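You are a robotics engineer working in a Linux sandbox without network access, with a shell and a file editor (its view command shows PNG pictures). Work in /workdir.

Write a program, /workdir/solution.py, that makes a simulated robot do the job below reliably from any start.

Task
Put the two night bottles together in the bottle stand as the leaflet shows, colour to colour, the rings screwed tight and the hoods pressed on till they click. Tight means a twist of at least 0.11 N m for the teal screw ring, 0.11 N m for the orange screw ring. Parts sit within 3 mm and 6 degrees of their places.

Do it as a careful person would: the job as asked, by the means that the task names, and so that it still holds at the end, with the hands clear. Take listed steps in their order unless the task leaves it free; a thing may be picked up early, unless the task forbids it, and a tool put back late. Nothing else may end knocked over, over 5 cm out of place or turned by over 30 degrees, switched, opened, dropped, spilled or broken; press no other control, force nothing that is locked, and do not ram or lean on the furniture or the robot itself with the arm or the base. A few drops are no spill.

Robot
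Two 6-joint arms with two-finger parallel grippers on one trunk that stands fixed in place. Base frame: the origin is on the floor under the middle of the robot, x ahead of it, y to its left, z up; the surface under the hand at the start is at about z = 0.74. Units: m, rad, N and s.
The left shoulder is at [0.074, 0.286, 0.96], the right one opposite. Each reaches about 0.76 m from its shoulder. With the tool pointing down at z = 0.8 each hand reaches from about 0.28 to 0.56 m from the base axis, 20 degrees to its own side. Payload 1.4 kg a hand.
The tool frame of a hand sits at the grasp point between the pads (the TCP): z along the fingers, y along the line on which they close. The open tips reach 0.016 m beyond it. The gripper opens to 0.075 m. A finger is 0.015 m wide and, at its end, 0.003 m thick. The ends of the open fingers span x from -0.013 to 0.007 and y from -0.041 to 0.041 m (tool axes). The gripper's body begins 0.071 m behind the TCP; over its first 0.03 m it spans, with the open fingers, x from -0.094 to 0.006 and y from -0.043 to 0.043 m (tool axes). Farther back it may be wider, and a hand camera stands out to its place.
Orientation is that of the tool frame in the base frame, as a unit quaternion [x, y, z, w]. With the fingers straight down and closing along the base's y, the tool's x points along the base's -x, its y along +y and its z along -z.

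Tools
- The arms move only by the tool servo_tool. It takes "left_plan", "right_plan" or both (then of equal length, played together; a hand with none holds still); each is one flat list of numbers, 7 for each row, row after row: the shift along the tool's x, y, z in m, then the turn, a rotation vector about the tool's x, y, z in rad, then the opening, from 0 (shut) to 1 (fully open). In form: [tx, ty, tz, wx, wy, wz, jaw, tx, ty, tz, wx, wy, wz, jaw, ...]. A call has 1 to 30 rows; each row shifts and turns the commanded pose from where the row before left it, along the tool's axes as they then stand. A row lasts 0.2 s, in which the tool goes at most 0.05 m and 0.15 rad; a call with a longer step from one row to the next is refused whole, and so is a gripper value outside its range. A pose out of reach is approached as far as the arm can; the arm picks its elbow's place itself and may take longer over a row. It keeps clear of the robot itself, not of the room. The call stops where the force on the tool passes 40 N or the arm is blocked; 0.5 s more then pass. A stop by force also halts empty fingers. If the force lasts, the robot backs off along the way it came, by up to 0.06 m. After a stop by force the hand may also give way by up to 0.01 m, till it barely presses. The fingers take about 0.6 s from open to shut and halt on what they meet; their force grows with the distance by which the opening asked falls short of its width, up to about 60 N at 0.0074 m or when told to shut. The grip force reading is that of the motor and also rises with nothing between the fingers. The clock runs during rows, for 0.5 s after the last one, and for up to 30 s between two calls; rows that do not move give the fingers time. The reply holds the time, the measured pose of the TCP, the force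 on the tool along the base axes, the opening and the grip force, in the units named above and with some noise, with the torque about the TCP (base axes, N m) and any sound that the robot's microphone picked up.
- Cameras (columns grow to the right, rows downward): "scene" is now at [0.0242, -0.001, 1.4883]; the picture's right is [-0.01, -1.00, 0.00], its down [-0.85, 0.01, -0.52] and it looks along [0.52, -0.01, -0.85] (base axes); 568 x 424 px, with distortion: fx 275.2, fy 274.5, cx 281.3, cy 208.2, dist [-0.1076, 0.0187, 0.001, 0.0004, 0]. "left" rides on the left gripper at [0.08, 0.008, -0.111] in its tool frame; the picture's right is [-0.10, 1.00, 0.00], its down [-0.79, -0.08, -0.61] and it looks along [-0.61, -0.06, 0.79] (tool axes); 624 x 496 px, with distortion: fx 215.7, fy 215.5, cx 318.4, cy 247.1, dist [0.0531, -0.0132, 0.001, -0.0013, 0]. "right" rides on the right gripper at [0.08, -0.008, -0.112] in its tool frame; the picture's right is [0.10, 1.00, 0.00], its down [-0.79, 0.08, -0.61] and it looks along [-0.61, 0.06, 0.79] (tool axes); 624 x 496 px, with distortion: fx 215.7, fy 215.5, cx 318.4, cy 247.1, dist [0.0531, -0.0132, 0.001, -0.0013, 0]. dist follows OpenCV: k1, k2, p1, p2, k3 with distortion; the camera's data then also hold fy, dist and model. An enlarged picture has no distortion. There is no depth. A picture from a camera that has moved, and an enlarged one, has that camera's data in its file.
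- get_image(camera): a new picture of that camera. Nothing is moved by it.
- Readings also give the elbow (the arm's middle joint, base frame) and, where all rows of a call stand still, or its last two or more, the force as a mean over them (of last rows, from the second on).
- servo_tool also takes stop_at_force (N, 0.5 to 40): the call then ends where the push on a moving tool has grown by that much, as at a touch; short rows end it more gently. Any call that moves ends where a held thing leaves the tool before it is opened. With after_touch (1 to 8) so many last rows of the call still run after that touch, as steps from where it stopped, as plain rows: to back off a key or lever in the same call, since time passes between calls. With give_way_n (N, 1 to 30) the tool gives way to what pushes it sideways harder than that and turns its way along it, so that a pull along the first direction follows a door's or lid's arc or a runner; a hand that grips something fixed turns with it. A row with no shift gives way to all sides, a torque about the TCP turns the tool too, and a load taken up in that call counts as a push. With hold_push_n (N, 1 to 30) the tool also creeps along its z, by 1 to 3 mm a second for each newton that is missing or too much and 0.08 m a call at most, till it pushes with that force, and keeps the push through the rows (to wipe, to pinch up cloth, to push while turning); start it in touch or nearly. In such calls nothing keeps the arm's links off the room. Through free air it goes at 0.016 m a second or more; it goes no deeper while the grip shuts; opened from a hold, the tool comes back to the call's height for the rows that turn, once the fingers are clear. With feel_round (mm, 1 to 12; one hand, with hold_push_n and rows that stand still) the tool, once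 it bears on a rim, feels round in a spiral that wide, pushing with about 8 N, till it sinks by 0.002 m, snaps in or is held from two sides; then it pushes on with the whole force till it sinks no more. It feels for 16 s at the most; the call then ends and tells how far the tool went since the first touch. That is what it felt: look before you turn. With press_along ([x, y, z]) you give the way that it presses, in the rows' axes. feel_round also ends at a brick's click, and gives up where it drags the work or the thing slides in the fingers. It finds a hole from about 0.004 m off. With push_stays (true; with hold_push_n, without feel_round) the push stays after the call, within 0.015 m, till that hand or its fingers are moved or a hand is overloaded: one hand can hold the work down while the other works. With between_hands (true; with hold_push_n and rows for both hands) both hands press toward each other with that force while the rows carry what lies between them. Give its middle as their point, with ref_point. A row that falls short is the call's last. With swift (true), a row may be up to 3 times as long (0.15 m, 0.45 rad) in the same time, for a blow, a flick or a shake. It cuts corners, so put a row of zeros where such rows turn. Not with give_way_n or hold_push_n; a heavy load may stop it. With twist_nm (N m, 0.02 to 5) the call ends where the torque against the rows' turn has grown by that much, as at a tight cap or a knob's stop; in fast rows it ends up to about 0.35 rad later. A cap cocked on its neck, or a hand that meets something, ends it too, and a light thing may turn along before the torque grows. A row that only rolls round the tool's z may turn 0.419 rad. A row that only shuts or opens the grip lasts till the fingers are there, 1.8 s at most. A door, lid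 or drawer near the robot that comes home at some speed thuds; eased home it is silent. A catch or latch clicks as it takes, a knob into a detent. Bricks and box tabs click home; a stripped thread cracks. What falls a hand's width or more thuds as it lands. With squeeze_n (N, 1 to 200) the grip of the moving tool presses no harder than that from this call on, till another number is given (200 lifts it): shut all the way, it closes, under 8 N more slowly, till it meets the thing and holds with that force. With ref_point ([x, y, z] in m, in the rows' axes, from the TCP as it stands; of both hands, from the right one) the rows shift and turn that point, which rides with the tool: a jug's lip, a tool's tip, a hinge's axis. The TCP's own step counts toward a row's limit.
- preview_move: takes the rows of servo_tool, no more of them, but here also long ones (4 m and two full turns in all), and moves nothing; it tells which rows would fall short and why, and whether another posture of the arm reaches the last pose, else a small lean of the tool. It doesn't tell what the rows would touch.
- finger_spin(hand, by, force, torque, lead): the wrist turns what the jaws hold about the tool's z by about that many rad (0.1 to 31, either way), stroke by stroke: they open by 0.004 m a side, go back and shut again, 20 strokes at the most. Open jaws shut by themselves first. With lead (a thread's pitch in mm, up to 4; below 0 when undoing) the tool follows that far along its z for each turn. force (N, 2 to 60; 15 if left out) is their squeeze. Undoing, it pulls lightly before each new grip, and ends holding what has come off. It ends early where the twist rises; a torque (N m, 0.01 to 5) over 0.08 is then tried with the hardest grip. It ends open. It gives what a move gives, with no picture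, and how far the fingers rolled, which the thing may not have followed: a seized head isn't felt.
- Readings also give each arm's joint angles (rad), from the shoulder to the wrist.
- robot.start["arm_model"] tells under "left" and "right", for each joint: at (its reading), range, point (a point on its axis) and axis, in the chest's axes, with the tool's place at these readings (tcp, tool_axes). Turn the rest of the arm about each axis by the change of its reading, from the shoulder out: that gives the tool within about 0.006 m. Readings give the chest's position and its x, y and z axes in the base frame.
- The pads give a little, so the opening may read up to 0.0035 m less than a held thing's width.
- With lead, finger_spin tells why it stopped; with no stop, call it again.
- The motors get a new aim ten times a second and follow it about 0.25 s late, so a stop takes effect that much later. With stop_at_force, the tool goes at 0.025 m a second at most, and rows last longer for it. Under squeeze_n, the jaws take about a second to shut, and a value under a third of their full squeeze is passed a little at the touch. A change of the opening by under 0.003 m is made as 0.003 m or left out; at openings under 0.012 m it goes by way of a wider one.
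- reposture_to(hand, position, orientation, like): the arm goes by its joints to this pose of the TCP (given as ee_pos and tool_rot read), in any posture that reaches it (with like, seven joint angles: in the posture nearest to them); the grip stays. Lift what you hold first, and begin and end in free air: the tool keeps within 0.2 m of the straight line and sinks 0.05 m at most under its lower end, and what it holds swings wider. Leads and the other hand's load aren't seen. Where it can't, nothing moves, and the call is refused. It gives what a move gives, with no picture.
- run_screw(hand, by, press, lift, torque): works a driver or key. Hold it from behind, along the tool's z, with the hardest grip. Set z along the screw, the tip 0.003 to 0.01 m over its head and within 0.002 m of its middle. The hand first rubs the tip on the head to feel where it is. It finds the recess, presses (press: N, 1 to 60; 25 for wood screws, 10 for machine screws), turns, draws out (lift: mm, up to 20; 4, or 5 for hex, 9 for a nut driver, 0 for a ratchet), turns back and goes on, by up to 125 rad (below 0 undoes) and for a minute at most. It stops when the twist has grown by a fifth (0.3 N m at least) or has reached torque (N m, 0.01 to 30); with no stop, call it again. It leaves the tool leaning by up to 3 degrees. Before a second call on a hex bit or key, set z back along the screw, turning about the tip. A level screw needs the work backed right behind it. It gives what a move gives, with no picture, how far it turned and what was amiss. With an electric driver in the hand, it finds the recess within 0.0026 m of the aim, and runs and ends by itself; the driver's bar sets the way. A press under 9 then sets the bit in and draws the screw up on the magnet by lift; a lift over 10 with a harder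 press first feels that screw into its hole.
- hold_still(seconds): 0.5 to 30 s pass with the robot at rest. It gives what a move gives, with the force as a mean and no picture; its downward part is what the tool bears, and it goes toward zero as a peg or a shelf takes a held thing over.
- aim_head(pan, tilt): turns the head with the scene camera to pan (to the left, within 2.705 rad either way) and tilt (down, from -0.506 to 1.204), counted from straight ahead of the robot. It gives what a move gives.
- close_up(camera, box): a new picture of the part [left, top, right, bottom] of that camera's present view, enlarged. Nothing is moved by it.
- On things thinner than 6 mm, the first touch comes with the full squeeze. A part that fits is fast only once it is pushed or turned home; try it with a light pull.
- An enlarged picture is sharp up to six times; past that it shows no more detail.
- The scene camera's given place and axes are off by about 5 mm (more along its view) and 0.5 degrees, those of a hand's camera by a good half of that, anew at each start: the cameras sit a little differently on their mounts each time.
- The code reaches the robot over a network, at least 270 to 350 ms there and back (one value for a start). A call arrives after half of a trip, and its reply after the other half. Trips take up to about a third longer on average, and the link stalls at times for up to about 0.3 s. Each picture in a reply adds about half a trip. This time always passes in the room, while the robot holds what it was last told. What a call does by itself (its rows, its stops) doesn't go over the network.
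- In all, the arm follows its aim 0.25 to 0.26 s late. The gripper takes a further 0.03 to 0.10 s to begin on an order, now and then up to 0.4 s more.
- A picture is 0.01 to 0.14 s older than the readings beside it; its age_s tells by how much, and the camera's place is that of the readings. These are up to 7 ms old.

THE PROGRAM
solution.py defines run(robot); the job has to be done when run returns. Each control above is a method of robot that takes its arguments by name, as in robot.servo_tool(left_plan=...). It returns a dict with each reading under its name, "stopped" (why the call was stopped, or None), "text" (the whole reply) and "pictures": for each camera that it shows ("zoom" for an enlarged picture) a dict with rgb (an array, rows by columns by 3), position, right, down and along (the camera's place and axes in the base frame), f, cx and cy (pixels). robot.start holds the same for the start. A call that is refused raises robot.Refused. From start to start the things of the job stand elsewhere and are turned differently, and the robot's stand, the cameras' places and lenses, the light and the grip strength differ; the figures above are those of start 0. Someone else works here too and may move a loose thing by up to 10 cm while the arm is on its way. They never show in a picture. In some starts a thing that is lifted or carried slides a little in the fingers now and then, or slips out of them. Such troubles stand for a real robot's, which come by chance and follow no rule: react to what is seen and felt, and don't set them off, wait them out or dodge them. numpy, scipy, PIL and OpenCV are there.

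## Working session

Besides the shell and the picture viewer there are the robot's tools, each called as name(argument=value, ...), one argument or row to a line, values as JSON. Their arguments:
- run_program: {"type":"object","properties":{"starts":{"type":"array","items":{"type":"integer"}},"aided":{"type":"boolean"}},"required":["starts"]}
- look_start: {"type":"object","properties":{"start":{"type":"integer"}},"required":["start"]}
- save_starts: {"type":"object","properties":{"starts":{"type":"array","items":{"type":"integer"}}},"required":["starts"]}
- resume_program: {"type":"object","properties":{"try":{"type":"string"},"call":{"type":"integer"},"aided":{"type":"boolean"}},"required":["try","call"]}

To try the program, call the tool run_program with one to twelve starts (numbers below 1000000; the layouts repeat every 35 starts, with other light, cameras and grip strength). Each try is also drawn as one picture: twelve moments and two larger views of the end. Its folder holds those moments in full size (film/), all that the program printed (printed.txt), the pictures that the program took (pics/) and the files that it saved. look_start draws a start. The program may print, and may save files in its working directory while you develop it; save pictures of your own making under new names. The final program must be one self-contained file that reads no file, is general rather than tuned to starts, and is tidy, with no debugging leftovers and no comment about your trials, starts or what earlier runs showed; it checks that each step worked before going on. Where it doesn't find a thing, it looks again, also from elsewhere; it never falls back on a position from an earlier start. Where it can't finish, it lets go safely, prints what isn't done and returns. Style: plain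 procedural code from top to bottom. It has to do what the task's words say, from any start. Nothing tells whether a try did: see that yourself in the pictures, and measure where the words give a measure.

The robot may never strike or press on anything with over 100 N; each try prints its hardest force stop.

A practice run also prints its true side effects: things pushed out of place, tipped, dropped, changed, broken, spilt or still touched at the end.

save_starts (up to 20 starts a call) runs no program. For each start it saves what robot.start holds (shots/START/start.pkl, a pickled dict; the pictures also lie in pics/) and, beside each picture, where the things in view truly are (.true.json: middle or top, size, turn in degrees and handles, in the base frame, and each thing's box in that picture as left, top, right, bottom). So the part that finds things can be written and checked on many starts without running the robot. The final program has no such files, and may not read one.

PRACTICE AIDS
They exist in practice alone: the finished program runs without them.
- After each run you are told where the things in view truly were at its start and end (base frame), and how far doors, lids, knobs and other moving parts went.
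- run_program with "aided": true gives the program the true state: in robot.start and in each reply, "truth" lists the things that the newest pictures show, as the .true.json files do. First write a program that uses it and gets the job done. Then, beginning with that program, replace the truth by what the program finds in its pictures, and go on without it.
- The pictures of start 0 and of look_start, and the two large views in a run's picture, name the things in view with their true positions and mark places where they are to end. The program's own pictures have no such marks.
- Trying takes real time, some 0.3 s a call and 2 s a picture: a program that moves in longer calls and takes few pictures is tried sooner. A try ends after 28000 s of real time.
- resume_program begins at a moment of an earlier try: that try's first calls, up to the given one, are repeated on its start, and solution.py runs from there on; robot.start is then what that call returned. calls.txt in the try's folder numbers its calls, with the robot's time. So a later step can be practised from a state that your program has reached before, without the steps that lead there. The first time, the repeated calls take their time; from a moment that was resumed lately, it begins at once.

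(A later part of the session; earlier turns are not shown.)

```bash
cd /workdir; cat src/a_geometry.py src/b_vision.py
```

```text
"""Assemble two baby bottles in their stand: bottles, vent tubes, teats, screw rings, hoods.

Every part is a solid of revolution, found by fitting its outline in the pictures. One Kalman
filter holds the parts' poses together with the errors of the cameras and of the arms' readings.
"""
from contextlib import suppress
from functools import cache
from itertools import product
from types import SimpleNamespace

import cv2
import numpy as np
from scipy.spatial import ConvexHull
from scipy.spatial.transform import Rotation

# ---------------------------------------------------------------- dimensions

TABLE = 0.74
TABLE_AREA = (0.18, 0.85), (-0.62, 0.62)
LEAFLET = (0.15, 0.42, 0.26)        # how far it leans back, its width, its height
UP = np.array([0.0, 0.0, 1.0])
SIDE = {"left": 1, "right": -1}
OTHER = {"left": "right", "right": "left"}
COLOURS = ("teal", "orange")

# Profiles of the parts: (radius, height) in mm, from the foot outwards and up.
PROFILES = {
    "socket": [(28, 12), (33.2, 12), (33.2, 36), (30.8, 36), (28, 33), (28, 12)],
    "bottle": [(0, 0), (25, 0), (27.5, 3), (27.5, 75), (20.5, 85), (20.5, 100), (0, 100)],
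    "tube": [(0, 0), (3.3, 0), (5.8, 5), (5.8, 60.5), (16, 60.5), (17.6, 66.5), (21, 66.5), (21, 68.5),
             (11.2, 68.5), (11.2, 77.5), (10, 79), (0, 79)],
    "teat": [(0, 0), (21, 0), (21, 2.5), (15.8, 2.5), (15.4, 16), (12, 21.5), (5, 27), (4.3, 30),
             (5.5, 34), (4.5, 37), (2.5, 38), (0, 38)],
    "ring": [(22.5, 0), (28.5, 0), (28.5, 3.7), (25.3, 3.7), (24.2, 17), (17, 17), (17, 14),
             (22.5, 14), (22.5, 0)],
    "hood": [(0, 0), (29, 0), (29, 7), (28.3, 7.5), (27.3, 30), (24.6, 40), (22, 47), (17.4, 52),
             (12, 54), (0, 54)],
    "sleeve": [(7, 8), (10.6, 8), (10.6, 74), (7, 74), (7, 8)],
}
# The plates under the two sockets and the two sleeves: length, width, thickness, corner radius.
PLATES = {"socket": (0.21, 0.104, 0.012, 0.02), "sleeve": (0.124, 0.06, 0.008, 0.016)}
SOCKETS_APART = 0.112
# How far a part that is not upright can be tilted when it is at rest (degrees).
TILTS = {"bottle": (90, 180), "tube": (76, 67, 136, 180), "teat": (114, 180), "ring": (180,), "hood": (92, 180)}
CLEAR_ABOVE = {"bottle": 80}        # the glass neck's rim is too faint beside its thread to be of use
PRINTED_LINES = {"bottle": [(27.5, 19), (27.5, 57), (27.5, 70)]}

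# The grips: the fingertips' height over the part's foot, its width there, the squeeze in N, and the
# angles between the tool and the part's axis that the part's shape allows.
FROM_ABOVE = np.radians([-30, -15, 0, 10, 20, 28, 36, 43, 48, 51, 58, 68, 78, 90])
ALL_ROUND = np.r_[np.radians([-90, -75, -60, -45]), FROM_ABOVE]
FROM_BELOW = np.radians([-150, -135, -120, -105, 55, 70, 85, 100, 115, 130, 145])
GRIPS = {"bottle": (0.055, 0.055, 25, ALL_ROUND), "tube": (0.0728, 0.0224, 15, FROM_ABOVE),
         "teat": (0.005, 0.0316, 7, FROM_ABOVE), "ring": (0.0078, 0.0503, 15, FROM_ABOVE),
         "hood": (0.014, 0.056, 18, ALL_ROUND), "ring's flange": (-0.006, 0.056, 40, FROM_ABOVE),
         "ring's rim": (0.003, 0.056, 20, np.radians([-150, -135, -130, 160, 180])),
         "tube's stem": (0.026, 0.0116, 15, np.r_[np.radians([-75, -60, -52, -45, -38]), FROM_BELOW]),
         "tube's neck": (0.04, 0.0116, 15, np.radians([-135, -120, -105, -90, -75, 115, 130, 145])),
         "tube's end": (0.008, 0.0116, 15, np.r_[np.radians([-90, -45, -38, -30, 30, 37, 45]), FROM_BELOW])}
# These are good for moving a part, not for fitting it.
SPARE_GRIPS = {"tube": ("tube's stem", "tube's neck", "tube's end"), "ring": ("ring's rim",)}
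# Tilts (degrees) at which a part can be left on the table, each with the ways of letting it go for that:
# at what tilt, and how high over the table.
RELEASES = {"bottle": {0: [(0, 0)], 90: [(90, 0)]}, "tube": {76: [(76, 0), (92, 0)]},
            "teat": {0: [(0, 0), (35, 0)], 114: [(114, 0)]}, "ring": {0: [(0, 0), (45, 0), (60, 0.052), (55, 0.07)]},
            "hood": {0: [(0, 0), (25, 0)], 92: [(92, 0), (110, 0)]}}
SOFT = ("bottle", "teat", "hood")
# Where a part goes, in the leaflet's order: onto what, its foot's height over that one's foot, how far
# it reaches over what is there, and how much of that way is a close fit.
SEATS = {"bottle": ("socket", 0.012, 0.024, 0.024), "tube": ("bottle", 0.0335, 0.0665, 0.007),
         "teat": ("bottle", 0.102, 0.011, 0.011), "ring": ("bottle", 0.0955, 0.045, 0.01),
         "hood": ("bottle", 0.095, 0.045, 0.014)}
SITS_RIGHT = np.array([0.003, 0.0025, 0.08])    # how far a part may be off its seat: aside, upwards, and in tilt
THREAD_PITCH, TIGHT_HEIGHT = 0.004, 0.091
MOST_ATTEMPTS = 10                  # at any one part

# The arm: link lengths (m), joint ranges (rad), and the hand camera's place in the tool frame.
UPPER_ARM, FOREARM, FOREARM_BEND = 0.264, np.hypot(0.245, 0.06), np.arctan2(0.06, 0.245)
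WRIST_LINK, WRIST_TO_TCP = 0.074, np.array([0.044, 0.0, 0.1663])
JOINT_LOW = np.array([-2.58, -1.536, 0.035, -1.536, 0.035, -2.059])
JOINT_HIGH = np.array([1.3, 2.059, 3.054, 1.536, 3.107, 2.059])     # the first keeps the arm off the head's mast
JOINT_STIFFNESS = np.array([300, 460, 370, 16, 10, 10])     # N m per rad
OPEN = 0.075

# The gripper as convex pieces, each a list of slabs (z, x from, x to, y from, y to) in mm.
# A finger's y counts outwards from its pad.
FINGER_PIECES = [[(16, -5, 6.5, 0, 2.7), (-12, -30, 6.5, 0, 7.7)],
                 [(-12, -30, 6.5, 0, 7.7), (-36, -58, 7, 0, 18)],
                 [(-36, -58, 7, 0, 18), (-45, -94, 7, 0, 25), (-66, -94, 7, 0, 28)]]
BODY_PIECES = [[(-57, -94, 6, -44, 44), (-102, -94, 6, -44, 44)],
               [(-102, -74, -14, -30, 30), (-200, -74, -14, -30, 30)],
               [(-105, -15, 80, -12, 12), (-125, -15, 80, -12, 12)],
               [(-98, 92, 97, -26, 26), (-116, 68, 111, -26, 26), (-142, 68, 78, -26, 26)]]
# A finger's outline as the hand's camera sees it.
FINGER_OUTLINE = np.array([(-29.8, 0.8, -12.3), (-14.4, -0.1, 4.8), (-4.6, 0, 15.6), (5.5, 0, 15.5),
                           (6.1, 2.7, 16.1), (6.3, 7.6, -11.9), (6.6, 15.4, -31.4)]) / 1000

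S = SimpleNamespace()      # everything that the program knows during one run


# ---------------------------------------------------------------- rotations and kinematics

def unit(v):
    return v / (np.linalg.norm(v, axis=-1, keepdims=True) + 1e-12)


def rot(vector):
    return cv2.Rodrigues(np.asarray(vector, float))[0]


def rotvec(R):
    return Rotation.from_matrix(R).as_rotvec()


def turn_onto(a, b):
    """The smallest rotation that takes direction a to direction b."""
    axis = np.cross(a, b)
    return rot(unit(axis) * np.arctan2(np.linalg.norm(axis), a @ b))


def about(point, R=np.eye(3)):
    """Maps a shift and a turn about point, in the axes R, to a twist about the base origin."""
    M = np.kron(np.eye(2), R)
    M[:3, 3:] = np.cross(point, R.T).T
    return M


def tool_axes(azimuth, lean):
    """Tool orientation with level jaws, the fingers leaning from straight down towards azimuth."""
    azimuth, lean = np.broadcast_arrays(np.asarray(azimuth, float), np.asarray(lean, float))
    ca, sa, cl, sl = np.cos(azimuth), np.sin(azimuth), np.cos(lean), np.sin(lean)
    return np.stack([np.stack([-ca * cl, -sa * cl, -sl], -1), np.stack([-sa, ca, 0 * ca], -1),
                     np.stack([ca * sl, sa * sl, -cl], -1)], -1)


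def shoulder(hand):
    return np.array([0.06, 0.3 * SIDE[hand], 0.96])


def solve_arm(hand, p, R):
    """Joint angles for tool poses (any leading shape), and the length that the arm has to spare."""
    side, z = SIDE[hand], R[..., 2]
    wrist = p - R @ WRIST_TO_TCP - shoulder(hand)
    yaw = np.arctan2(wrist[..., 1], wrist[..., 0])
    out = np.stack([np.cos(yaw), np.sin(yaw), 0 * yaw], -1)
    pitch = np.arctan2((z * out).sum(-1), z[..., 2]) % (2 * np.pi)
    u = np.hypot(wrist[..., 0], wrist[..., 1]) - 0.02 - WRIST_LINK * np.sin(pitch)
    v = wrist[..., 2] - WRIST_LINK * np.cos(pitch)
    span = np.hypot(u, v)
    bend = np.arccos(np.clip((span ** 2 - UPPER_ARM ** 2 - FOREARM ** 2) / (2 * UPPER_ARM * FOREARM), -1, 1))
    lift = np.arctan2(u, v) - np.arctan2(FOREARM * np.sin(bend), UPPER_ARM + FOREARM * np.cos(bend))
    elbow = bend + FOREARM_BEND
    swing = np.pi / 2 + side * np.arcsin(np.clip((z * np.cross(UP, out)).sum(-1), -1, 1))
    zero = np.cos(pitch)[..., None] * out - np.sin(pitch)[..., None] * UP
    roll = -side * np.arctan2((R[..., 0] * np.cross(z, zero)).sum(-1), (R[..., 0] * zero).sum(-1))
    return np.stack([-side * yaw, lift, elbow, pitch - lift - elbow, swing, roll], -1), UPPER_ARM + FOREARM - span


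def arm_frames(hand, q):
    """A point on each joint's axis, the axes, and the tool pose for joint angles q."""
    side = SIDE[hand]
    out = np.array([np.cos(q[0]), -side * np.sin(q[0]), 0.0])
    across = np.cross(UP, out)
    pitch = q[1] + q[2] + q[3]
    upper, fore, link, zero = (np.sin(a) * out + np.cos(a) * UP
                               for a in (q[1], q[1] + q[2] - FOREARM_BEND, pitch, pitch + np.pi / 2))
    points = np.cumsum([shoulder(hand), 0.02 * out, UPPER_ARM * upper, FOREARM * fore,
                        WRIST_LINK * link, np.zeros(3)], axis=0)
    z = np.sin(q[4]) * link - side * np.cos(q[4]) * across
    x = np.cos(q[5]) * zero - side * np.sin(q[5]) * np.cross(z, zero)
    R = np.stack([x, np.cross(z, x), z], -1)
    axes = np.array([-side * UP, across, across, across, -side * zero, -side * z])
    return points, axes, points[5] + R @ WRIST_TO_TCP, R


def slab_corners(slabs):
    return np.array([(x, y, z) for z, x0, x1, y0, y1 in slabs for x in (x0, x1) for y in (y0, y1)]) / 1000


@cache
def gripper_faces(opening):
    """Face equations of the gripper's convex pieces in the tool frame."""
    pieces = [slab_corners(slabs) for slabs in BODY_PIECES]
    pieces += [(slab_corners(slabs) + [0, opening / 2, 0]) * [1, side, 1]
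               for slabs in FINGER_PIECES for side in (1, -1)]
    return [ConvexHull(piece).equations for piece in pieces]


# ---------------------------------------------------------------- pictures

def make_view(camera, picture):
    """A picture with its camera model, as read, and its colour gradients."""
    u, _, vt = np.linalg.svd(np.stack([picture["right"], picture["down"], picture["along"]], -1))
    rgb = cv2.GaussianBlur(picture["rgb"].astype(np.float32), (0, 0), 0.8)
    red, green, blue = np.moveaxis(rgb / np.float32(0.8 * np.median(rgb[::4, ::4]) + 40), -1, 0)
    opponent = np.dstack([(red + green + blue) * 0.23, (red - green) * 1.3, (red + green) / 2 - blue])
    return SimpleNamespace(
        camera=camera, read=(np.array(picture["position"], float), u @ vt), rgb=rgb,
        f=np.array([picture["f"], picture.get("fy", picture["f"])]), c=np.array([picture["cx"], picture["cy"]]),
        dist=np.array(picture.get("dist", np.zeros(5))), size=np.array(rgb.shape[1::-1]),
        gx=cv2.Sobel(opponent, cv2.CV_32F, 1, 0, scale=0.125), gy=cv2.Sobel(opponent, cv2.CV_32F, 0, 1, scale=0.125))


def project(view, X):
    Y = (X - view.p) @ view.R
    depth = np.maximum(Y[..., 2], 1e-3)
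    x, y = Y[..., 0] / depth, Y[..., 1] / depth
    k1, k2, p1, p2, k3 = view.dist
    r2 = np.minimum(x * x + y * y, 4.0)
    k = 1 + r2 * (k1 + r2 * (k2 + r2 * k3))
    return np.stack([x * k + 2 * p1 * x * y + p2 * (r2 + 2 * x * x),
                     y * k + p1 * (r2 + 2 * y * y) + 2 * p2 * x * y], -1) * view.f + view.c


def in_picture(view, X, border=4):
    uv = project(view, X)
    return (unit(X - view.p) @ view.R[:, 2] > 0.5) & np.all((uv > border) & (uv < view.size - 1 - border), -1)


def sample(image, uv):
    """Image values at pixels uv, an array of shape (rows, columns, 2)."""
    uv = uv.astype(np.float32)
    return cv2.remap(image, uv[..., 0], uv[..., 1], cv2.INTER_LINEAR)


def edge_strength(view, uv, normal):
    gradient = sample(view.gx, uv) * normal[..., :1] + sample(view.gy, uv) * normal[..., 1:]
    return np.sqrt(np.einsum("...i,...i", gradient, gradient))


def nearest_edges(view, uv, normal, reach):
    """For each outline point: how far along its normal the likeliest edge lies, and how clear it is."""
    steps = np.arange(-np.ceil(2.5 * reach + 1), np.ceil(2.5 * reach + 1) + 0.1, 0.5)
    g = edge_strength(view, uv[:, None] + normal[:, None] * steps[:, None], normal[:, None])
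    peak = (g[:, 1:-1] >= g[:, :-2]) & (g[:, 1:-1] > g[:, 2:])
    score = peak * np.minimum(g[:, 1:-1], 0.06) * np.exp(-0.5 * (steps[1:-1] / reach) ** 2)
    best = score.argmax(1) + 1
    mass = np.exp(-0.5 * (steps - steps[best][:, None]) ** 2) * g ** 2
    clear = np.clip((g[np.arange(len(g)), best] - 0.008) / 0.025, 0, 1) * (score.max(1) > 0)
    return (mass * steps).sum(1) / (mass.sum(1) + 1e-12), clear


# ---------------------------------------------------------------- outlines of the parts

def make_shape(kind):
    corners = np.array(PROFILES[kind], float) / 1000
    sides = np.diff(corners, axis=0)
    solid = np.zeros((440, 160), np.uint8)          # the cross-section, at 0.25 mm a cell
    cv2.fillPoly(solid, [np.round(corners * 64000).astype(np.int32)], 1, shift=4)
    skin = [(r * np.cos(a), r * np.sin(a), h) for corner, side in zip(corners, sides)
            for r, h in np.linspace(corner, corner + side, int(np.linalg.norm(side) / 0.002) + 1, endpoint=False)
            for a in np.linspace(0, 2 * np.pi, int(np.pi * r / 0.001) + 1, endpoint=False)]
    padded = np.pad(solid, ((160, 160), (0, 160)))
    outside, inside = (cv2.distanceTransform(cells, cv2.DIST_L2, 5)[::4, ::4] / 4000 for cells in (1 - padded, padded))
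    return SimpleNamespace(distance=outside - inside,
                           corners=corners, sides=sides, skin=np.array(skin), normals=unit(sides[:, ::-1] * [1, -1]),
                           solid=cv2.erode(solid, np.ones((3, 3), np.uint8)) > 0,
                           lines=np.array(PRINTED_LINES.get(kind, [])) / 1000, clear=CLEAR_ABOVE.get(kind, 999) / 1000,
                           radius=corners[:, 0].max(), height=corners[:, 1].max())


SHAPES = {kind: make_shape(kind) for kind in PROFILES}


def hidden_by(shape, points, eye):
    """Which points the shape hides from the eye; all in the shape's frame."""
    way = unit(eye - points)
    to_middle = UP * shape.height / 2 - points
    along = (to_middle * way).sum(-1)
    bound = np.hypot(shape.radius, shape.height / 2)
    near = (np.linalg.norm(np.cross(to_middle, way), axis=-1) < bound) & (along > -bound)
    steps = np.maximum(along[near, None] - bound, 0) + np.arange(0.0012, 2 * bound, 0.0012)
    Y = (points[near, None] + way[near, None] * steps[..., None]) * 4000
    r, h = (np.hypot(Y[..., 0], Y[..., 1]) + 0.8).astype(int), np.round(Y[..., 2]).astype(int)
    hidden = np.zeros(len(points), bool)
    hidden[near] = (shape.solid[np.clip(h, 0, 439), np.minimum(r, 159)] & (h >= 0)).any(1)
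    return hidden


def outline(shape, eye, step):
    """Points and tangents of the silhouette and the creases that the eye sees, in the shape's frame."""
    distance, bearing = np.hypot(eye[0], eye[1]) + 1e-9, np.arctan2(eye[1], eye[0])
    rows = []                                       # radius, height, angle, tangent (out, round, up)
    for i, ((r, h), side, normal) in enumerate(zip(shape.corners, shape.sides, shape.normals)):
        length = np.linalg.norm(side)
        if abs(normal[0]) > 1e-3 and length > 0.0012:
            cosine = (r - normal[1] * (eye[2] - h) / normal[0]) / distance
            count = max(1, int(length / step))
            if abs(cosine) < 1:
                rows += [(r + side[0] * t, h + side[1] * t, sign * np.arccos(cosine), side[0], 0, side[1])
                         for t in (np.arange(count) + 0.5) / count for sign in (1, -1)]
        if r > 0 and h < shape.clear:
            before = shape.normals[i - 1]
            angles = np.linspace(0, 2 * np.pi, max(8, int(2 * np.pi * r / step)), endpoint=False)
            a, b = (n[0] * (distance * np.cos(angles) - r) + n[1] * (eye[2] - h) > 0 for n in (before, normal))
            convex = before[0] * normal[1] > before[1] * normal[0]
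            shown = ((a != b) & convex) | (a & b & (before @ normal < 0.75))
            rows += [(r, h, angle, 0, 1, 0) for angle in angles[shown]]
    rows += [(r, h, angle, 0, 1, 0) for r, h in shape.lines for angle in np.arange(-1.2, 1.2, step / r)]
    rows = np.array(rows)
    out = np.stack([np.cos(rows[:, 2] + bearing), np.sin(rows[:, 2] + bearing), np.zeros(len(rows))], -1)
    points = rows[:, :1] * out + rows[:, 1:2] * UP
    tangents = unit(rows[:, 3:4] * out + rows[:, 4:5] * np.cross(UP, out) + rows[:, 5:] * UP)
    seen = ~hidden_by(shape, points, eye)
    return points[seen], tangents[seen]


def hidden_by_gripper(p, R, opening, points, eye, own_camera):
    """Which points a gripper at pose p, R hides from the eye."""
    start, end, margin = (points - p) @ R, (eye - p) @ R, 0.0015 if own_camera else 0.006
    hidden = np.zeros(len(points), bool)
    faces = gripper_faces(round(opening, 3))
    for piece in faces[:2] + faces[4:] if own_camera else faces:
        a, b = (at @ piece[:, :3].T + piece[:, 3] - margin for at in (start, end))
        t = a / (a - b + 1e-12)
        hidden |= np.where(a > b, t, 0).max(1) < np.minimum(np.where(a < b, t, 1).min(1), 1)
    return hidden


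def hidden_by_arm(hand, points, eye, own_camera):
    """Which points a hand, or its arm, hides from the eye."""
    hidden = hidden_by_gripper(*frame(hand)[:2], S.reply[hand + "_opening"], points, eye, own_camera)
    if not own_camera:
        way = unit(eye - points)
        for ball in arm_balls(hand, S.arms[hand].joints):
            hidden |= (np.linalg.norm(np.cross(ball - points, way), axis=1) < 0.055) & \
                      (np.linalg.norm(ball - eye) < np.linalg.norm(points - eye, axis=1))
    return hidden


def arm_balls(hand, q):
    """Centres of balls of about 5 cm radius that cover the arm from the shoulder to the wrist."""
    points, axes, _, _ = arm_frames(hand, q)
    return np.vstack([np.linspace(points[1], points[2], 6), np.linspace(points[2], points[3], 6)[1:],
                      (points[3] + points[4]) / 2, points[4] + 0.04 * SIDE[hand] * axes[4]])


def squash(name):
    """How the jaws deform a soft part that they hold."""
    part = S.parts[name]
    if not (part.known and part.parent in SIDE and part.kind in SOFT):
        return np.eye(3)
    across = frame(part.parent)[1][:, 1]
    share = np.clip((S.reply[part.parent + "_opening"] + 0.0004) / GRIPS[part.kind][1], 0.6, 1)
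    return np.eye(3) - (1 - share) * np.outer(across, across)


def visible_outline(view, name, p, R):
    """The outline of a part at pose p, R, without what other things hide, and the share that is left."""
    shape = SHAPES[S.parts[name].kind]
    step = np.clip(4 * np.linalg.norm(p - view.p) / view.f[0], 0.0015, 0.004)
    M = squash(name) @ R
    points, tangents = outline(shape, np.linalg.solve(M, view.p - p), step)
    points, tangents = p + points @ M.T, tangents @ M.T
    seen = in_picture(view, points)
    for other, part in S.parts.items():
        if other != name and located(other) and seen.any():
            po, Ro, _ = frame(other)
            seen[seen] = ~hidden_by(SHAPES[part.kind], (points[seen] - po) @ Ro, (view.p - po) @ Ro)
    for hand in SIDE:
        if seen.any():
            seen[seen] = ~hidden_by_arm(hand, points[seen], view.p, hand == view.camera)
    return points[seen], tangents[seen], seen.mean()


def outline_in_picture(view, points, tangents):
    """Pixels, edge normals, and each pixel's movement per twist of the points about the base origin."""
    uv = project(view, points)
    slope = np.stack([project(view, points + 1e-5 * axis) - uv for axis in np.eye(3)], -1) / 1e-5
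    along = unit(np.einsum("nij,nj->ni", slope, tangents))
    return uv, along[:, ::-1] * [1, -1], np.concatenate([slope, np.cross(points[:, None], slope)], -1)


def best_shift(view, uv, normal, spread):
    """The shift of an outline, of covariance spread in pixels, that lays it best on the picture's edges."""
    reach = np.minimum(3.5 * np.sqrt(np.diag(spread)) + 1.5, 90)
    step = 1.5 if reach.max() < 45 else 2.2
    grid = np.stack(np.meshgrid(*(np.arange(-(r // step), r // step + 1) * step for r in reach)), -1).reshape(-1, 2)
    cost = np.einsum("ni,ij,nj->n", grid, np.linalg.inv(spread + np.eye(2)), grid)
    grid, cost = grid[cost < 13], cost[cost < 13]
    every = max(1, len(uv) // 90)
    strength = edge_strength(view, uv[None, ::every] + grid[:, None], normal[None, ::every])
    return grid[np.argmax(np.minimum(strength / 0.05, 1).mean(1) - 0.004 * cost)]


def moved(twist, points, pivot):
    """Points after a twist about the base origin, applied as a true rotation about the pivot."""
    return pivot + twist[:3] + np.cross(twist[3:], pivot) + (points - pivot) @ rot(twist[3:]).T


def fit_outline(view, trace, pivot, spread):
    """Fits the outline trace(twist) to the picture, for a twist of prior covariance spread.

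    Returns the twist, its information matrix and vector from the picture alone, and the share of
    the outline that lies on edges."""
    twist = np.zeros(6)
    points, tangents = trace(twist)
    if len(points) < 12:
        return None
    uv, normal, motion = outline_in_picture(view, points, tangents)
    middle = motion.mean(0)
    in_pixels = middle @ spread @ middle.T
    twist = spread @ middle.T @ np.linalg.solve(in_pixels + 0.25 * np.eye(2), best_shift(view, uv, normal, in_pixels))
    rest = spread - spread @ middle.T @ np.linalg.solve(in_pixels + np.eye(2), middle @ spread)
    wide = np.clip(np.sqrt(np.einsum("nij,jk,nik->n", motion, rest, motion).max()), 1.5, 6)
    prior = np.linalg.inv(spread)
    for number, reach in enumerate(np.geomspace(wide, 1.0, 6)):
        if number in (0, 3):
            base = twist
            traced, tangents = trace(base)
            if len(traced) < 12:
                return None
        points = moved(twist - base, traced, pivot)
        uv, normal, motion = outline_in_picture(view, points, tangents)
        J = np.einsum("ni,nij->nj", normal, motion)
        offset, clear = nearest_edges(view, uv, normal, reach)
        target = offset + J @ twist
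        for _ in range(4):
            weight = clear / (1 + ((target - J @ twist) / (0.7 * reach)) ** 2) ** 2 / max(1.0, reach / 1.5) ** 2
            H, b = J.T @ (J * weight[:, None]), J.T @ (weight * target)
            twist = np.linalg.solve(H + prior, b)
    return SimpleNamespace(twist=twist, H=H, b=b, count=len(points), uv=uv,
                           quality=np.mean(clear * (np.abs(target - J @ twist) < 1.0)))
```

```bash
cd /workdir; cat src/c_filter.py src/d_motion.py
```

```text
# ---------------------------------------------------------------- the filter

# Standard deviations of the errors (m, rad).
SCENE_ERROR = [0.004, 0.004, 0.006] + [0.007] * 3
MOUNT_ERROR = [0.002, 0.002, 0.004] + [0.004] * 3
ARM_ERROR = [0.012, 0.012, 0.012, 0.012, 0.012, 0.05] + [0.01] * 3 + [0.003] * 3 + [0.02] * 3 + [0.003] * 3
POSTURE_ERROR = np.array([0.003] * 3 + [0.015] * 3)


def add_state(name, deviations, mean=0.0):
    """Gives the filter a block of unknowns, or starts an existing block anew."""
    if name not in S.block:
        S.block[name] = slice(len(S.x), len(S.x) + len(deviations))
        S.x, S.P = np.pad(S.x, (0, len(deviations))), np.pad(S.P, (0, len(deviations)))
    block = S.block[name]
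    S.x[block], S.P[block], S.P[:, block] = mean, 0, 0
    S.P[block, block] = np.diag(np.square(deviations))


def loosen(name, deviations):
    S.P[S.block[name], S.block[name]] += np.diag(np.square(deviations))


def put_part(name, parent, position, deviations, R=np.eye(3)):
    """Sets where a part's foot is believed to be, in the frame of its parent (None: the base)."""
    part = S.parts[name]
    part.parent, part.R, part.known = parent, R, True
    add_state(name, deviations, np.r_[position, 0, 0])


def located(name):
    """Whether the place of a part is known, and that of whatever it sits on."""
    return name not in S.parts or (S.parts[name].known and located(S.parts[name].parent))


def arm_error_basis(hand, p, R):
    """Shift and turn of the tool per unknown of the arm: joint offsets, sag, tool offset, base offset."""
    points, axes, _, _ = arm_frames(hand, solve_arm(hand, p, R)[0])
    joints = np.hstack([np.cross(axes, p - points), axes]).T
    masses = [(points[2] + points[3]) / 2, points[4]]
    sag = [np.cross(masses[0] - points[1], -UP) @ axes[1] + np.cross(masses[1] - points[1], -UP) @ axes[1],
           np.cross(masses[0] - points[2], -UP) @ axes[2] + np.cross(masses[1] - points[2], -UP) @ axes[2],
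           np.cross((points[4] + p) / 2 - points[3], -UP) @ axes[3] * 4]
    return np.hstack([joints, joints[:, 1:4] * sag, np.kron(np.eye(2), R), np.eye(6)[:, :3]])


def note_pose(hand, p, R):
    """Takes in a hand's pose as read. What was learnt about its last posture fades as it moves."""
    arm = S.arms[hand]
    joints = solve_arm(hand, p, R)[0]
    change = np.linalg.norm(p - arm.noted[0]) + 0.1 * np.linalg.norm(rotvec(R @ arm.noted[1].T))
    if change > 0.002:
        keep = np.exp(-change / 0.15)
        block = S.block[hand + " posture"]
        S.x[block] *= keep
        S.P[block] *= keep
        S.P[:, block] *= keep
        loosen(hand + " posture", POSTURE_ERROR * np.sqrt(1 - keep ** 2))
        arm.noted = p, R
    arm.read, arm.joints, arm.basis = (p, R), joints, arm_error_basis(hand, p, R)


def note_reply(reply):
    if "left_ee_pos" in reply:
        S.reply = reply
        for hand in SIDE:
            note_pose(hand, *read_pose(reply, hand))
    return reply


def read_pose(reply, hand):
    return np.array(reply[hand + "_ee_pos"], float), Rotation.from_quat(reply[hand + "_tool_rot"]).as_matrix()


def frame(name):
    """Best estimate of the pose of a hand or part, and its twist per change of the filter's state."""
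    G = np.zeros((6, len(S.x)))
    if name is None:
        return np.zeros(3), np.eye(3), G
    if name in SIDE:
        arm = S.arms[name]
        error = arm.basis @ S.x[S.block[name]] + S.x[S.block[name + " posture"]]
        p, R = arm.read[0] + error[:3], rot(error[3:]) @ arm.read[1]
        G[:, S.block[name + " posture"]] = about(p)
        G[:, S.block[name]] = about(p) @ arm.basis
        return p, R, G
    part, x = S.parts[name], S.x[S.block[name]]
    p, R, G = frame(part.parent)
    p, own = p + R @ x[:3], R @ part.R
    G[:, S.block[name]] = np.hstack([about(p, R)[:, :3], about(p, own)[:, 3:5]])
    return p, own @ rot([x[3], x[4], 0]), G


def middle_of(name):
    p, R, _ = frame(name)
    return p + R[:, 2] * SHAPES[S.parts[name].kind].height / 2


def aim(view):
    """Brings the view's camera pose up to date with the filter."""
    if view.camera in SIDE:
        p, R, view.G = frame(view.camera)
        p, R = p + R @ S.arms[view.camera].mount[0], R @ S.arms[view.camera].mount[1]
    else:
        (p, R), view.G = view.read, np.zeros((6, len(S.x)))
    block = S.block[view.camera + " camera"]
    view.p, view.R = p + R @ S.x[block][:3], R @ rot(S.x[block][3:])
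    view.G[:, block] = about(view.p, R)
    return view


def take_in(camera, picture):
    view = make_view(camera, picture)
    if camera in SIDE:
        offset, turn = S.arms[camera].mount
        R = view.read[1] @ turn.T
        note_pose(camera, view.read[0] - R @ offset, R)
    return aim(view)


def update(G, fit, slack):
    """Takes in a fit of the twist G @ state, which also holds an error of covariance slack."""
    gain = S.P @ G.T @ np.linalg.inv(np.eye(6) + fit.H @ (G @ S.P @ G.T + slack))
    S.x = S.x + gain @ fit.b
    S.P = S.P - gain @ fit.H @ G @ S.P
    S.P = (S.P + S.P.T) / 2


def fit_part(view, name):
    """Fits a part's outline near where the filter expects it; None if too little of it is in view."""
    aim(view)
    p, R, G = frame(name)
    G = G - view.G
    shape = SHAPES[S.parts[name].kind]
    middle = p + R[:, 2] * shape.height / 2
    if not in_picture(view, middle, -0.05 * view.f[0] / np.linalg.norm(middle - view.p)):
        return None
    distance = np.linalg.norm(middle - view.p)
    pixel = distance / view.f[0]
    rough = 2.0 if S.parts[name].kind in ("bottle", "hood") else 1.0
    M = about(middle, turn_onto(UP, unit(middle - view.p)))
    size_error = 0.003 + 0.25 * pixel / shape.radius
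    slack = M @ np.diag(np.square([0.0001 + 0.2 * pixel] * 2 + [distance * size_error] + [0.005 + size_error] * 3)) \
        @ M.T * rough
    shares = []

    def trace(twist):
        points, tangents, share = visible_outline(view, name, moved(twist, p, middle), rot(twist[3:]) @ R)
        shares.append(share)
        return points, tangents

    spread = G @ S.P @ G.T + slack
    fit = fit_outline(view, trace, middle, spread)
    if fit is None or shares[-1] < 0.15:
        return None
    fit.G, fit.slack, fit.share = G, slack, shares[-1]
    fit.surprise = fit.twist @ np.linalg.solve(spread, fit.twist)
    fit.good = fit.quality > {"teat": 0.3, "bottle": 0.35, "hood": 0.35}.get(S.parts[name].kind, 0.45) and fit.surprise < 30
    return fit


def observe(view, names):
    """Fits these parts in the view, and takes in the fits that are good. Returns all fits by name."""
    fits = {}
    for name in names:
        fit = fit_part(view, name) if located(name) else None
        if fit is not None:
            fits[name] = fit
            if fit.good:
                update(fit.G, fit, fit.slack)
    return fits


def observe_fingers(view):
    """Finds the empty fingers in their hand's picture, which tells how the camera sits on its mount."""
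    hand = view.camera
    p, R, G = frame(hand)
    pieces = list(zip(FINGER_OUTLINE, FINGER_OUTLINE[1:], (12, 6, 6, 3, 14, 12)))
    points = np.vstack([np.linspace(a, b, 2 * count + 1)[1::2] for a, b, count in pieces])
    tangents = np.vstack([[unit(b - a)] * count for a, b, count in pieces])
    points += [0, S.reply[hand + "_opening"] / 2, 0]
    points, tangents = (np.vstack([v, v * [1, -1, 1]]) @ R.T for v in (points, tangents))
    seen = in_picture(aim(view), p + points)
    slack = about(p) @ np.diag(np.square([0.0002] * 3 + [0.003] * 3)) @ about(p).T
    G, fits = G - view.G, []
    for depth in np.arange(-0.012, 0.013, 0.003):
        shift = depth * unit(p - view.p)
        fit = fit_outline(view, lambda twist: (moved(twist, p + shift + points[seen], p), tangents[seen]), p,
                          G @ S.P @ G.T + slack)
        fit.b += fit.H[:, :3] @ shift
        fits.append(fit)
    best = max(fits, key=lambda fit: fit.quality)
    if best.quality > 0.8:
        update(G, best, slack)
    return best.quality > 0.8


def start_filter(reply):
    S.x, S.P, S.block, S.arms, S.parts = np.zeros(0), np.zeros((0, 0)), {}, {}, {}
    S.leaflet, S.clicks = None, 0
    add_state("scene camera", SCENE_ERROR)
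    for hand in SIDE:
        p, R = read_pose(reply, hand)
        position, axes = make_view(hand, reply["pictures"][hand]).read
        S.arms[hand] = SimpleNamespace(noted=(p, R), command=(p, R), jaw=1.0, push=0.0, astray=False,
                                       watching=False, mount=((position - p) @ R, R.T @ axes))
        add_state(hand, ARM_ERROR)
        add_state(hand + " posture", POSTURE_ERROR)
        add_state(hand + " camera", MOUNT_ERROR)
    for colour in COLOURS:
        for kind in PROFILES:
            S.parts[f"{colour} {kind}"] = SimpleNamespace(kind=kind, colour=colour, known=False, parent=None, grip=None,
                                                           seated=False, clicked=False, done=False, attempts=0, doubts=0)
            add_state(f"{colour} {kind}", [0.0] * 5)
    note_reply(reply)
    S.whole = {camera: take_in(camera, reply["pictures"][camera]) for camera in SIDE}




# ---------------------------------------------------------------- moving and looking

TOUCH = 7.0     # an upward force over this is more than the joints' friction


class Setback(Exception):
    """A step did not work; the text says what was seen or felt."""


def require(condition, text):
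    if not condition:
        raise Setback(text)


def call(tool, **arguments):
    reply = note_reply(getattr(S.robot, tool)(**arguments))
    S.clicks += any(line.startswith("heard") and ("snap" in line or "click" in line) for line in reply["text"].split("\n"))
    return reply


def reading_for(hand, p, R):
    """The pose that a hand must read for its tool to be truly at p, R."""
    now, turned, _ = frame(hand)
    keep = np.exp(-(np.linalg.norm(p - now) + 0.1 * np.linalg.norm(rotvec(R @ turned.T))) / 0.15)
    read = p, R
    for _ in range(2):
        error = arm_error_basis(hand, *read) @ S.x[S.block[hand]] + keep * S.x[S.block[hand + " posture"]]
        read = p - error[:3], rot(-error[3:]) @ R
    return read


def play(hand, poses, step=0.04, turn=0.13, rest=2, **options):
    """Leads the commanded pose through these poses, then rests. Returns the last reply."""
    arm = S.arms[hand]
    rows, (p, R) = [], arm.command
    for goal, axes in poses:
        swing = rotvec(R.T @ axes)
        count = int(max(1, np.ceil(np.linalg.norm(goal - p) / step), np.ceil(np.linalg.norm(swing) / turn)))
        rows += [[*((goal - p) @ R @ rot(swing * i / count) / count), *(swing / count), arm.jaw] for i in range(count)]
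        p, R = goal, axes
    rows += [[0.0] * 6 + [arm.jaw]] * rest
    for first in range(0, len(rows), 30):
        reply = call("servo_tool", **{hand + "_plan": np.ravel(rows[first:first + 30]).tolist()}, **options)
        if "out of reach" in reply["text"]:
            reply["stopped"] = "out of reach"
        if reply["stopped"]:
            (p, R), arm.push = arm.read, 0.0
            break
    arm.command = p, R
    arm.astray |= bool(reply["stopped"]) or "hold_push_n" in options
    return reply


def nudge(hand, shift, rotation=np.eye(3), **options):
    p, R = S.arms[hand].command
    return play(hand, [(p + shift, rotation @ R)], **options)


def set_jaws(hand, width, rest=2, **options):
    S.arms[hand].jaw = float(np.clip(width / OPEN, 0, 1))
    return play(hand, [], rest=rest, **options)


def upward_force(hand):
    return S.reply.get(hand + "_mean force", S.reply[hand + "_ft_force"])[2]


def slipped(hand):
    """Whether the jaws have shut further than the part that they should hold would let them."""
    name = held_by(hand)
    return name is not None and S.reply[hand + "_opening"] < 0.67 * GRIPS[S.parts[name].grip][1]


def check_move(hand, reply):
    require(not slipped(hand), f"the {held_by(hand)} slipped out of the {hand} hand")
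    require(reply["stopped"] in (None, "out of reach"), f"the {hand} hand {reply['stopped']}")


def travel(hand, p, R):
    """Moves a hand through free air. If its commanded pose is not known exactly, that is set anew first."""
    arm = S.arms[hand]
    arm.watching = False
    for _ in range(2):
        if arm.astray:
            arm.command, arm.astray = arm.read, False
            with suppress(S.robot.Refused):
                call("reposture_to", hand=hand, position=arm.read[0].tolist(), like=S.reply[hand + "_joint angles"],
                     orientation=Rotation.from_matrix(arm.read[1]).as_quat().tolist())
        check_move(hand, play(hand, plan_route(hand, p, R), rest=4))
        if np.linalg.norm(frame(hand)[0] - p) < 0.03:
            return
        arm.astray = True
    raise Setback(f"the {hand} hand does not get through")


def park(hand):
    """Takes a hand aside. If the other one stands by to watch, that one leaves first."""
    if S.arms[OTHER[hand]].watching:
        park(OTHER[hand])
    spot = np.array([0.25, 0.5 * SIDE[hand], 1.0])
    if np.linalg.norm(frame(hand)[0] - spot) > 0.04:
        travel(hand, spot, tool_axes(0, 0))


def offset_from(hand, goal, way):
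    """How far the tool stands off the pose goal() along way, and its miss across that."""
    miss = goal()[0] - frame(hand)[0]
    return -miss @ way, miss - (miss @ way) * way


def approach(hand, goal, way, end, stride, steer=0.8):
    """Goes against way in strides till the pose goal() is only end away. False if the tool meets something first.

    The joints' play makes the tool jump aside where it turns back, so the course is only corrected on the way down."""
    arm = S.arms[hand]
    for _ in range(20):
        gap, aside = offset_from(hand, goal, way)
        if gap < end + 0.0008:
            return True
        down = (gap - end) / np.ceil((gap - end) / stride)
        shift, turn = steer * aside - way * down, rot(steer * rotvec(goal()[1] @ frame(hand)[1].T))
        require(solve_arm(hand, arm.read[0] + shift, turn @ arm.read[1])[1] > 0.001, f"the {hand} arm is too short")
        check_move(hand, nudge(hand, shift, turn, rest=3, step=np.clip(down / 3, 0.002, 0.015)))
        require((arm.read[0] - arm.command[0]) @ way < 0.02, f"the {hand} hand is held up")
        if upward_force(hand) > TOUCH:
            break
    return False


def line_up(hand, goal, way, end, tolerance):
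    """Approaches till the pose goal() is only end away, and again from higher up if it is not met closely enough."""
    for again in range(4):
        if again:
            rise(hand, 0.012, way)
        free = approach(hand, goal, way, end, 0.004)
        gap, aside = offset_from(hand, goal, way)
        require(free or gap < end + 0.002, f"the {hand} hand meets something on its way down")
        if max(np.linalg.norm(aside), (end - gap) / 2) < tolerance * (1 + 0.4 * again):
            return
    raise Setback(f"the {hand} hand does not get to its place")


def braced(hand, p, R, force):
    """The pose to command for the tool to stay at p, R under an upward force, since the joints are soft."""
    points, axes, _, _ = arm_frames(hand, solve_arm(hand, p, R)[0])
    J = np.hstack([np.cross(axes, p - points), axes]).T
    give = J @ (J[2] * force / JOINT_STIFFNESS)
    return p - give[:3], rot(-give[3:]) @ R


def bear_down(hand, force):
    """Adds this much to the downward push, without pushing sideways."""
    p, R = S.arms[hand].read
    spot, axes = braced(hand, p, R, force)
    S.arms[hand].push += force
    return nudge(hand, spot - p, axes @ R.T, step=0.003, rest=3)


def unload(hand):
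    """Eases off until the tool no longer presses."""
    arm = S.arms[hand]
    for _ in range(6):
        force = upward_force(hand)
        if force < 4:
            break
        if arm.push > 1:
            bear_down(hand, -min(arm.push, force - 1))
        else:
            nudge(hand, UP * (force - 1) / 2500, step=0.003, rest=3)
    arm.push = 0.0
    if arm.astray:
        arm.command = arm.read[0], arm.command[1]


def rise(hand, height, way=UP):
    check_move(hand, nudge(hand, way * height, step=np.clip(height / 6, 0.004, 0.015), rest=2))


def whole_view(camera):
    S.whole[camera] = take_in(camera, S.robot.get_image(camera=camera)["pictures"][camera])
    return S.whole[camera]


def enlarged_view(camera, point, radius):
    """An enlarged picture of what lies within radius of the point."""
    whole = aim(S.whole[camera])
    half = radius * whole.f[1] / max((point - whole.p) @ whole.R[:, 2], 0.03)
    half = np.clip(half, whole.size[1] / 12, whole.size[1] / 2 - 1) * whole.size / whole.size[1]
    middle = np.clip(project(whole, point), half, whole.size - half)
    box = [int(v) for v in (*(middle - half), *(middle + half))]
    return take_in(camera, S.robot.close_up(camera=camera, box=box)["pictures"]["zoom"])
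```

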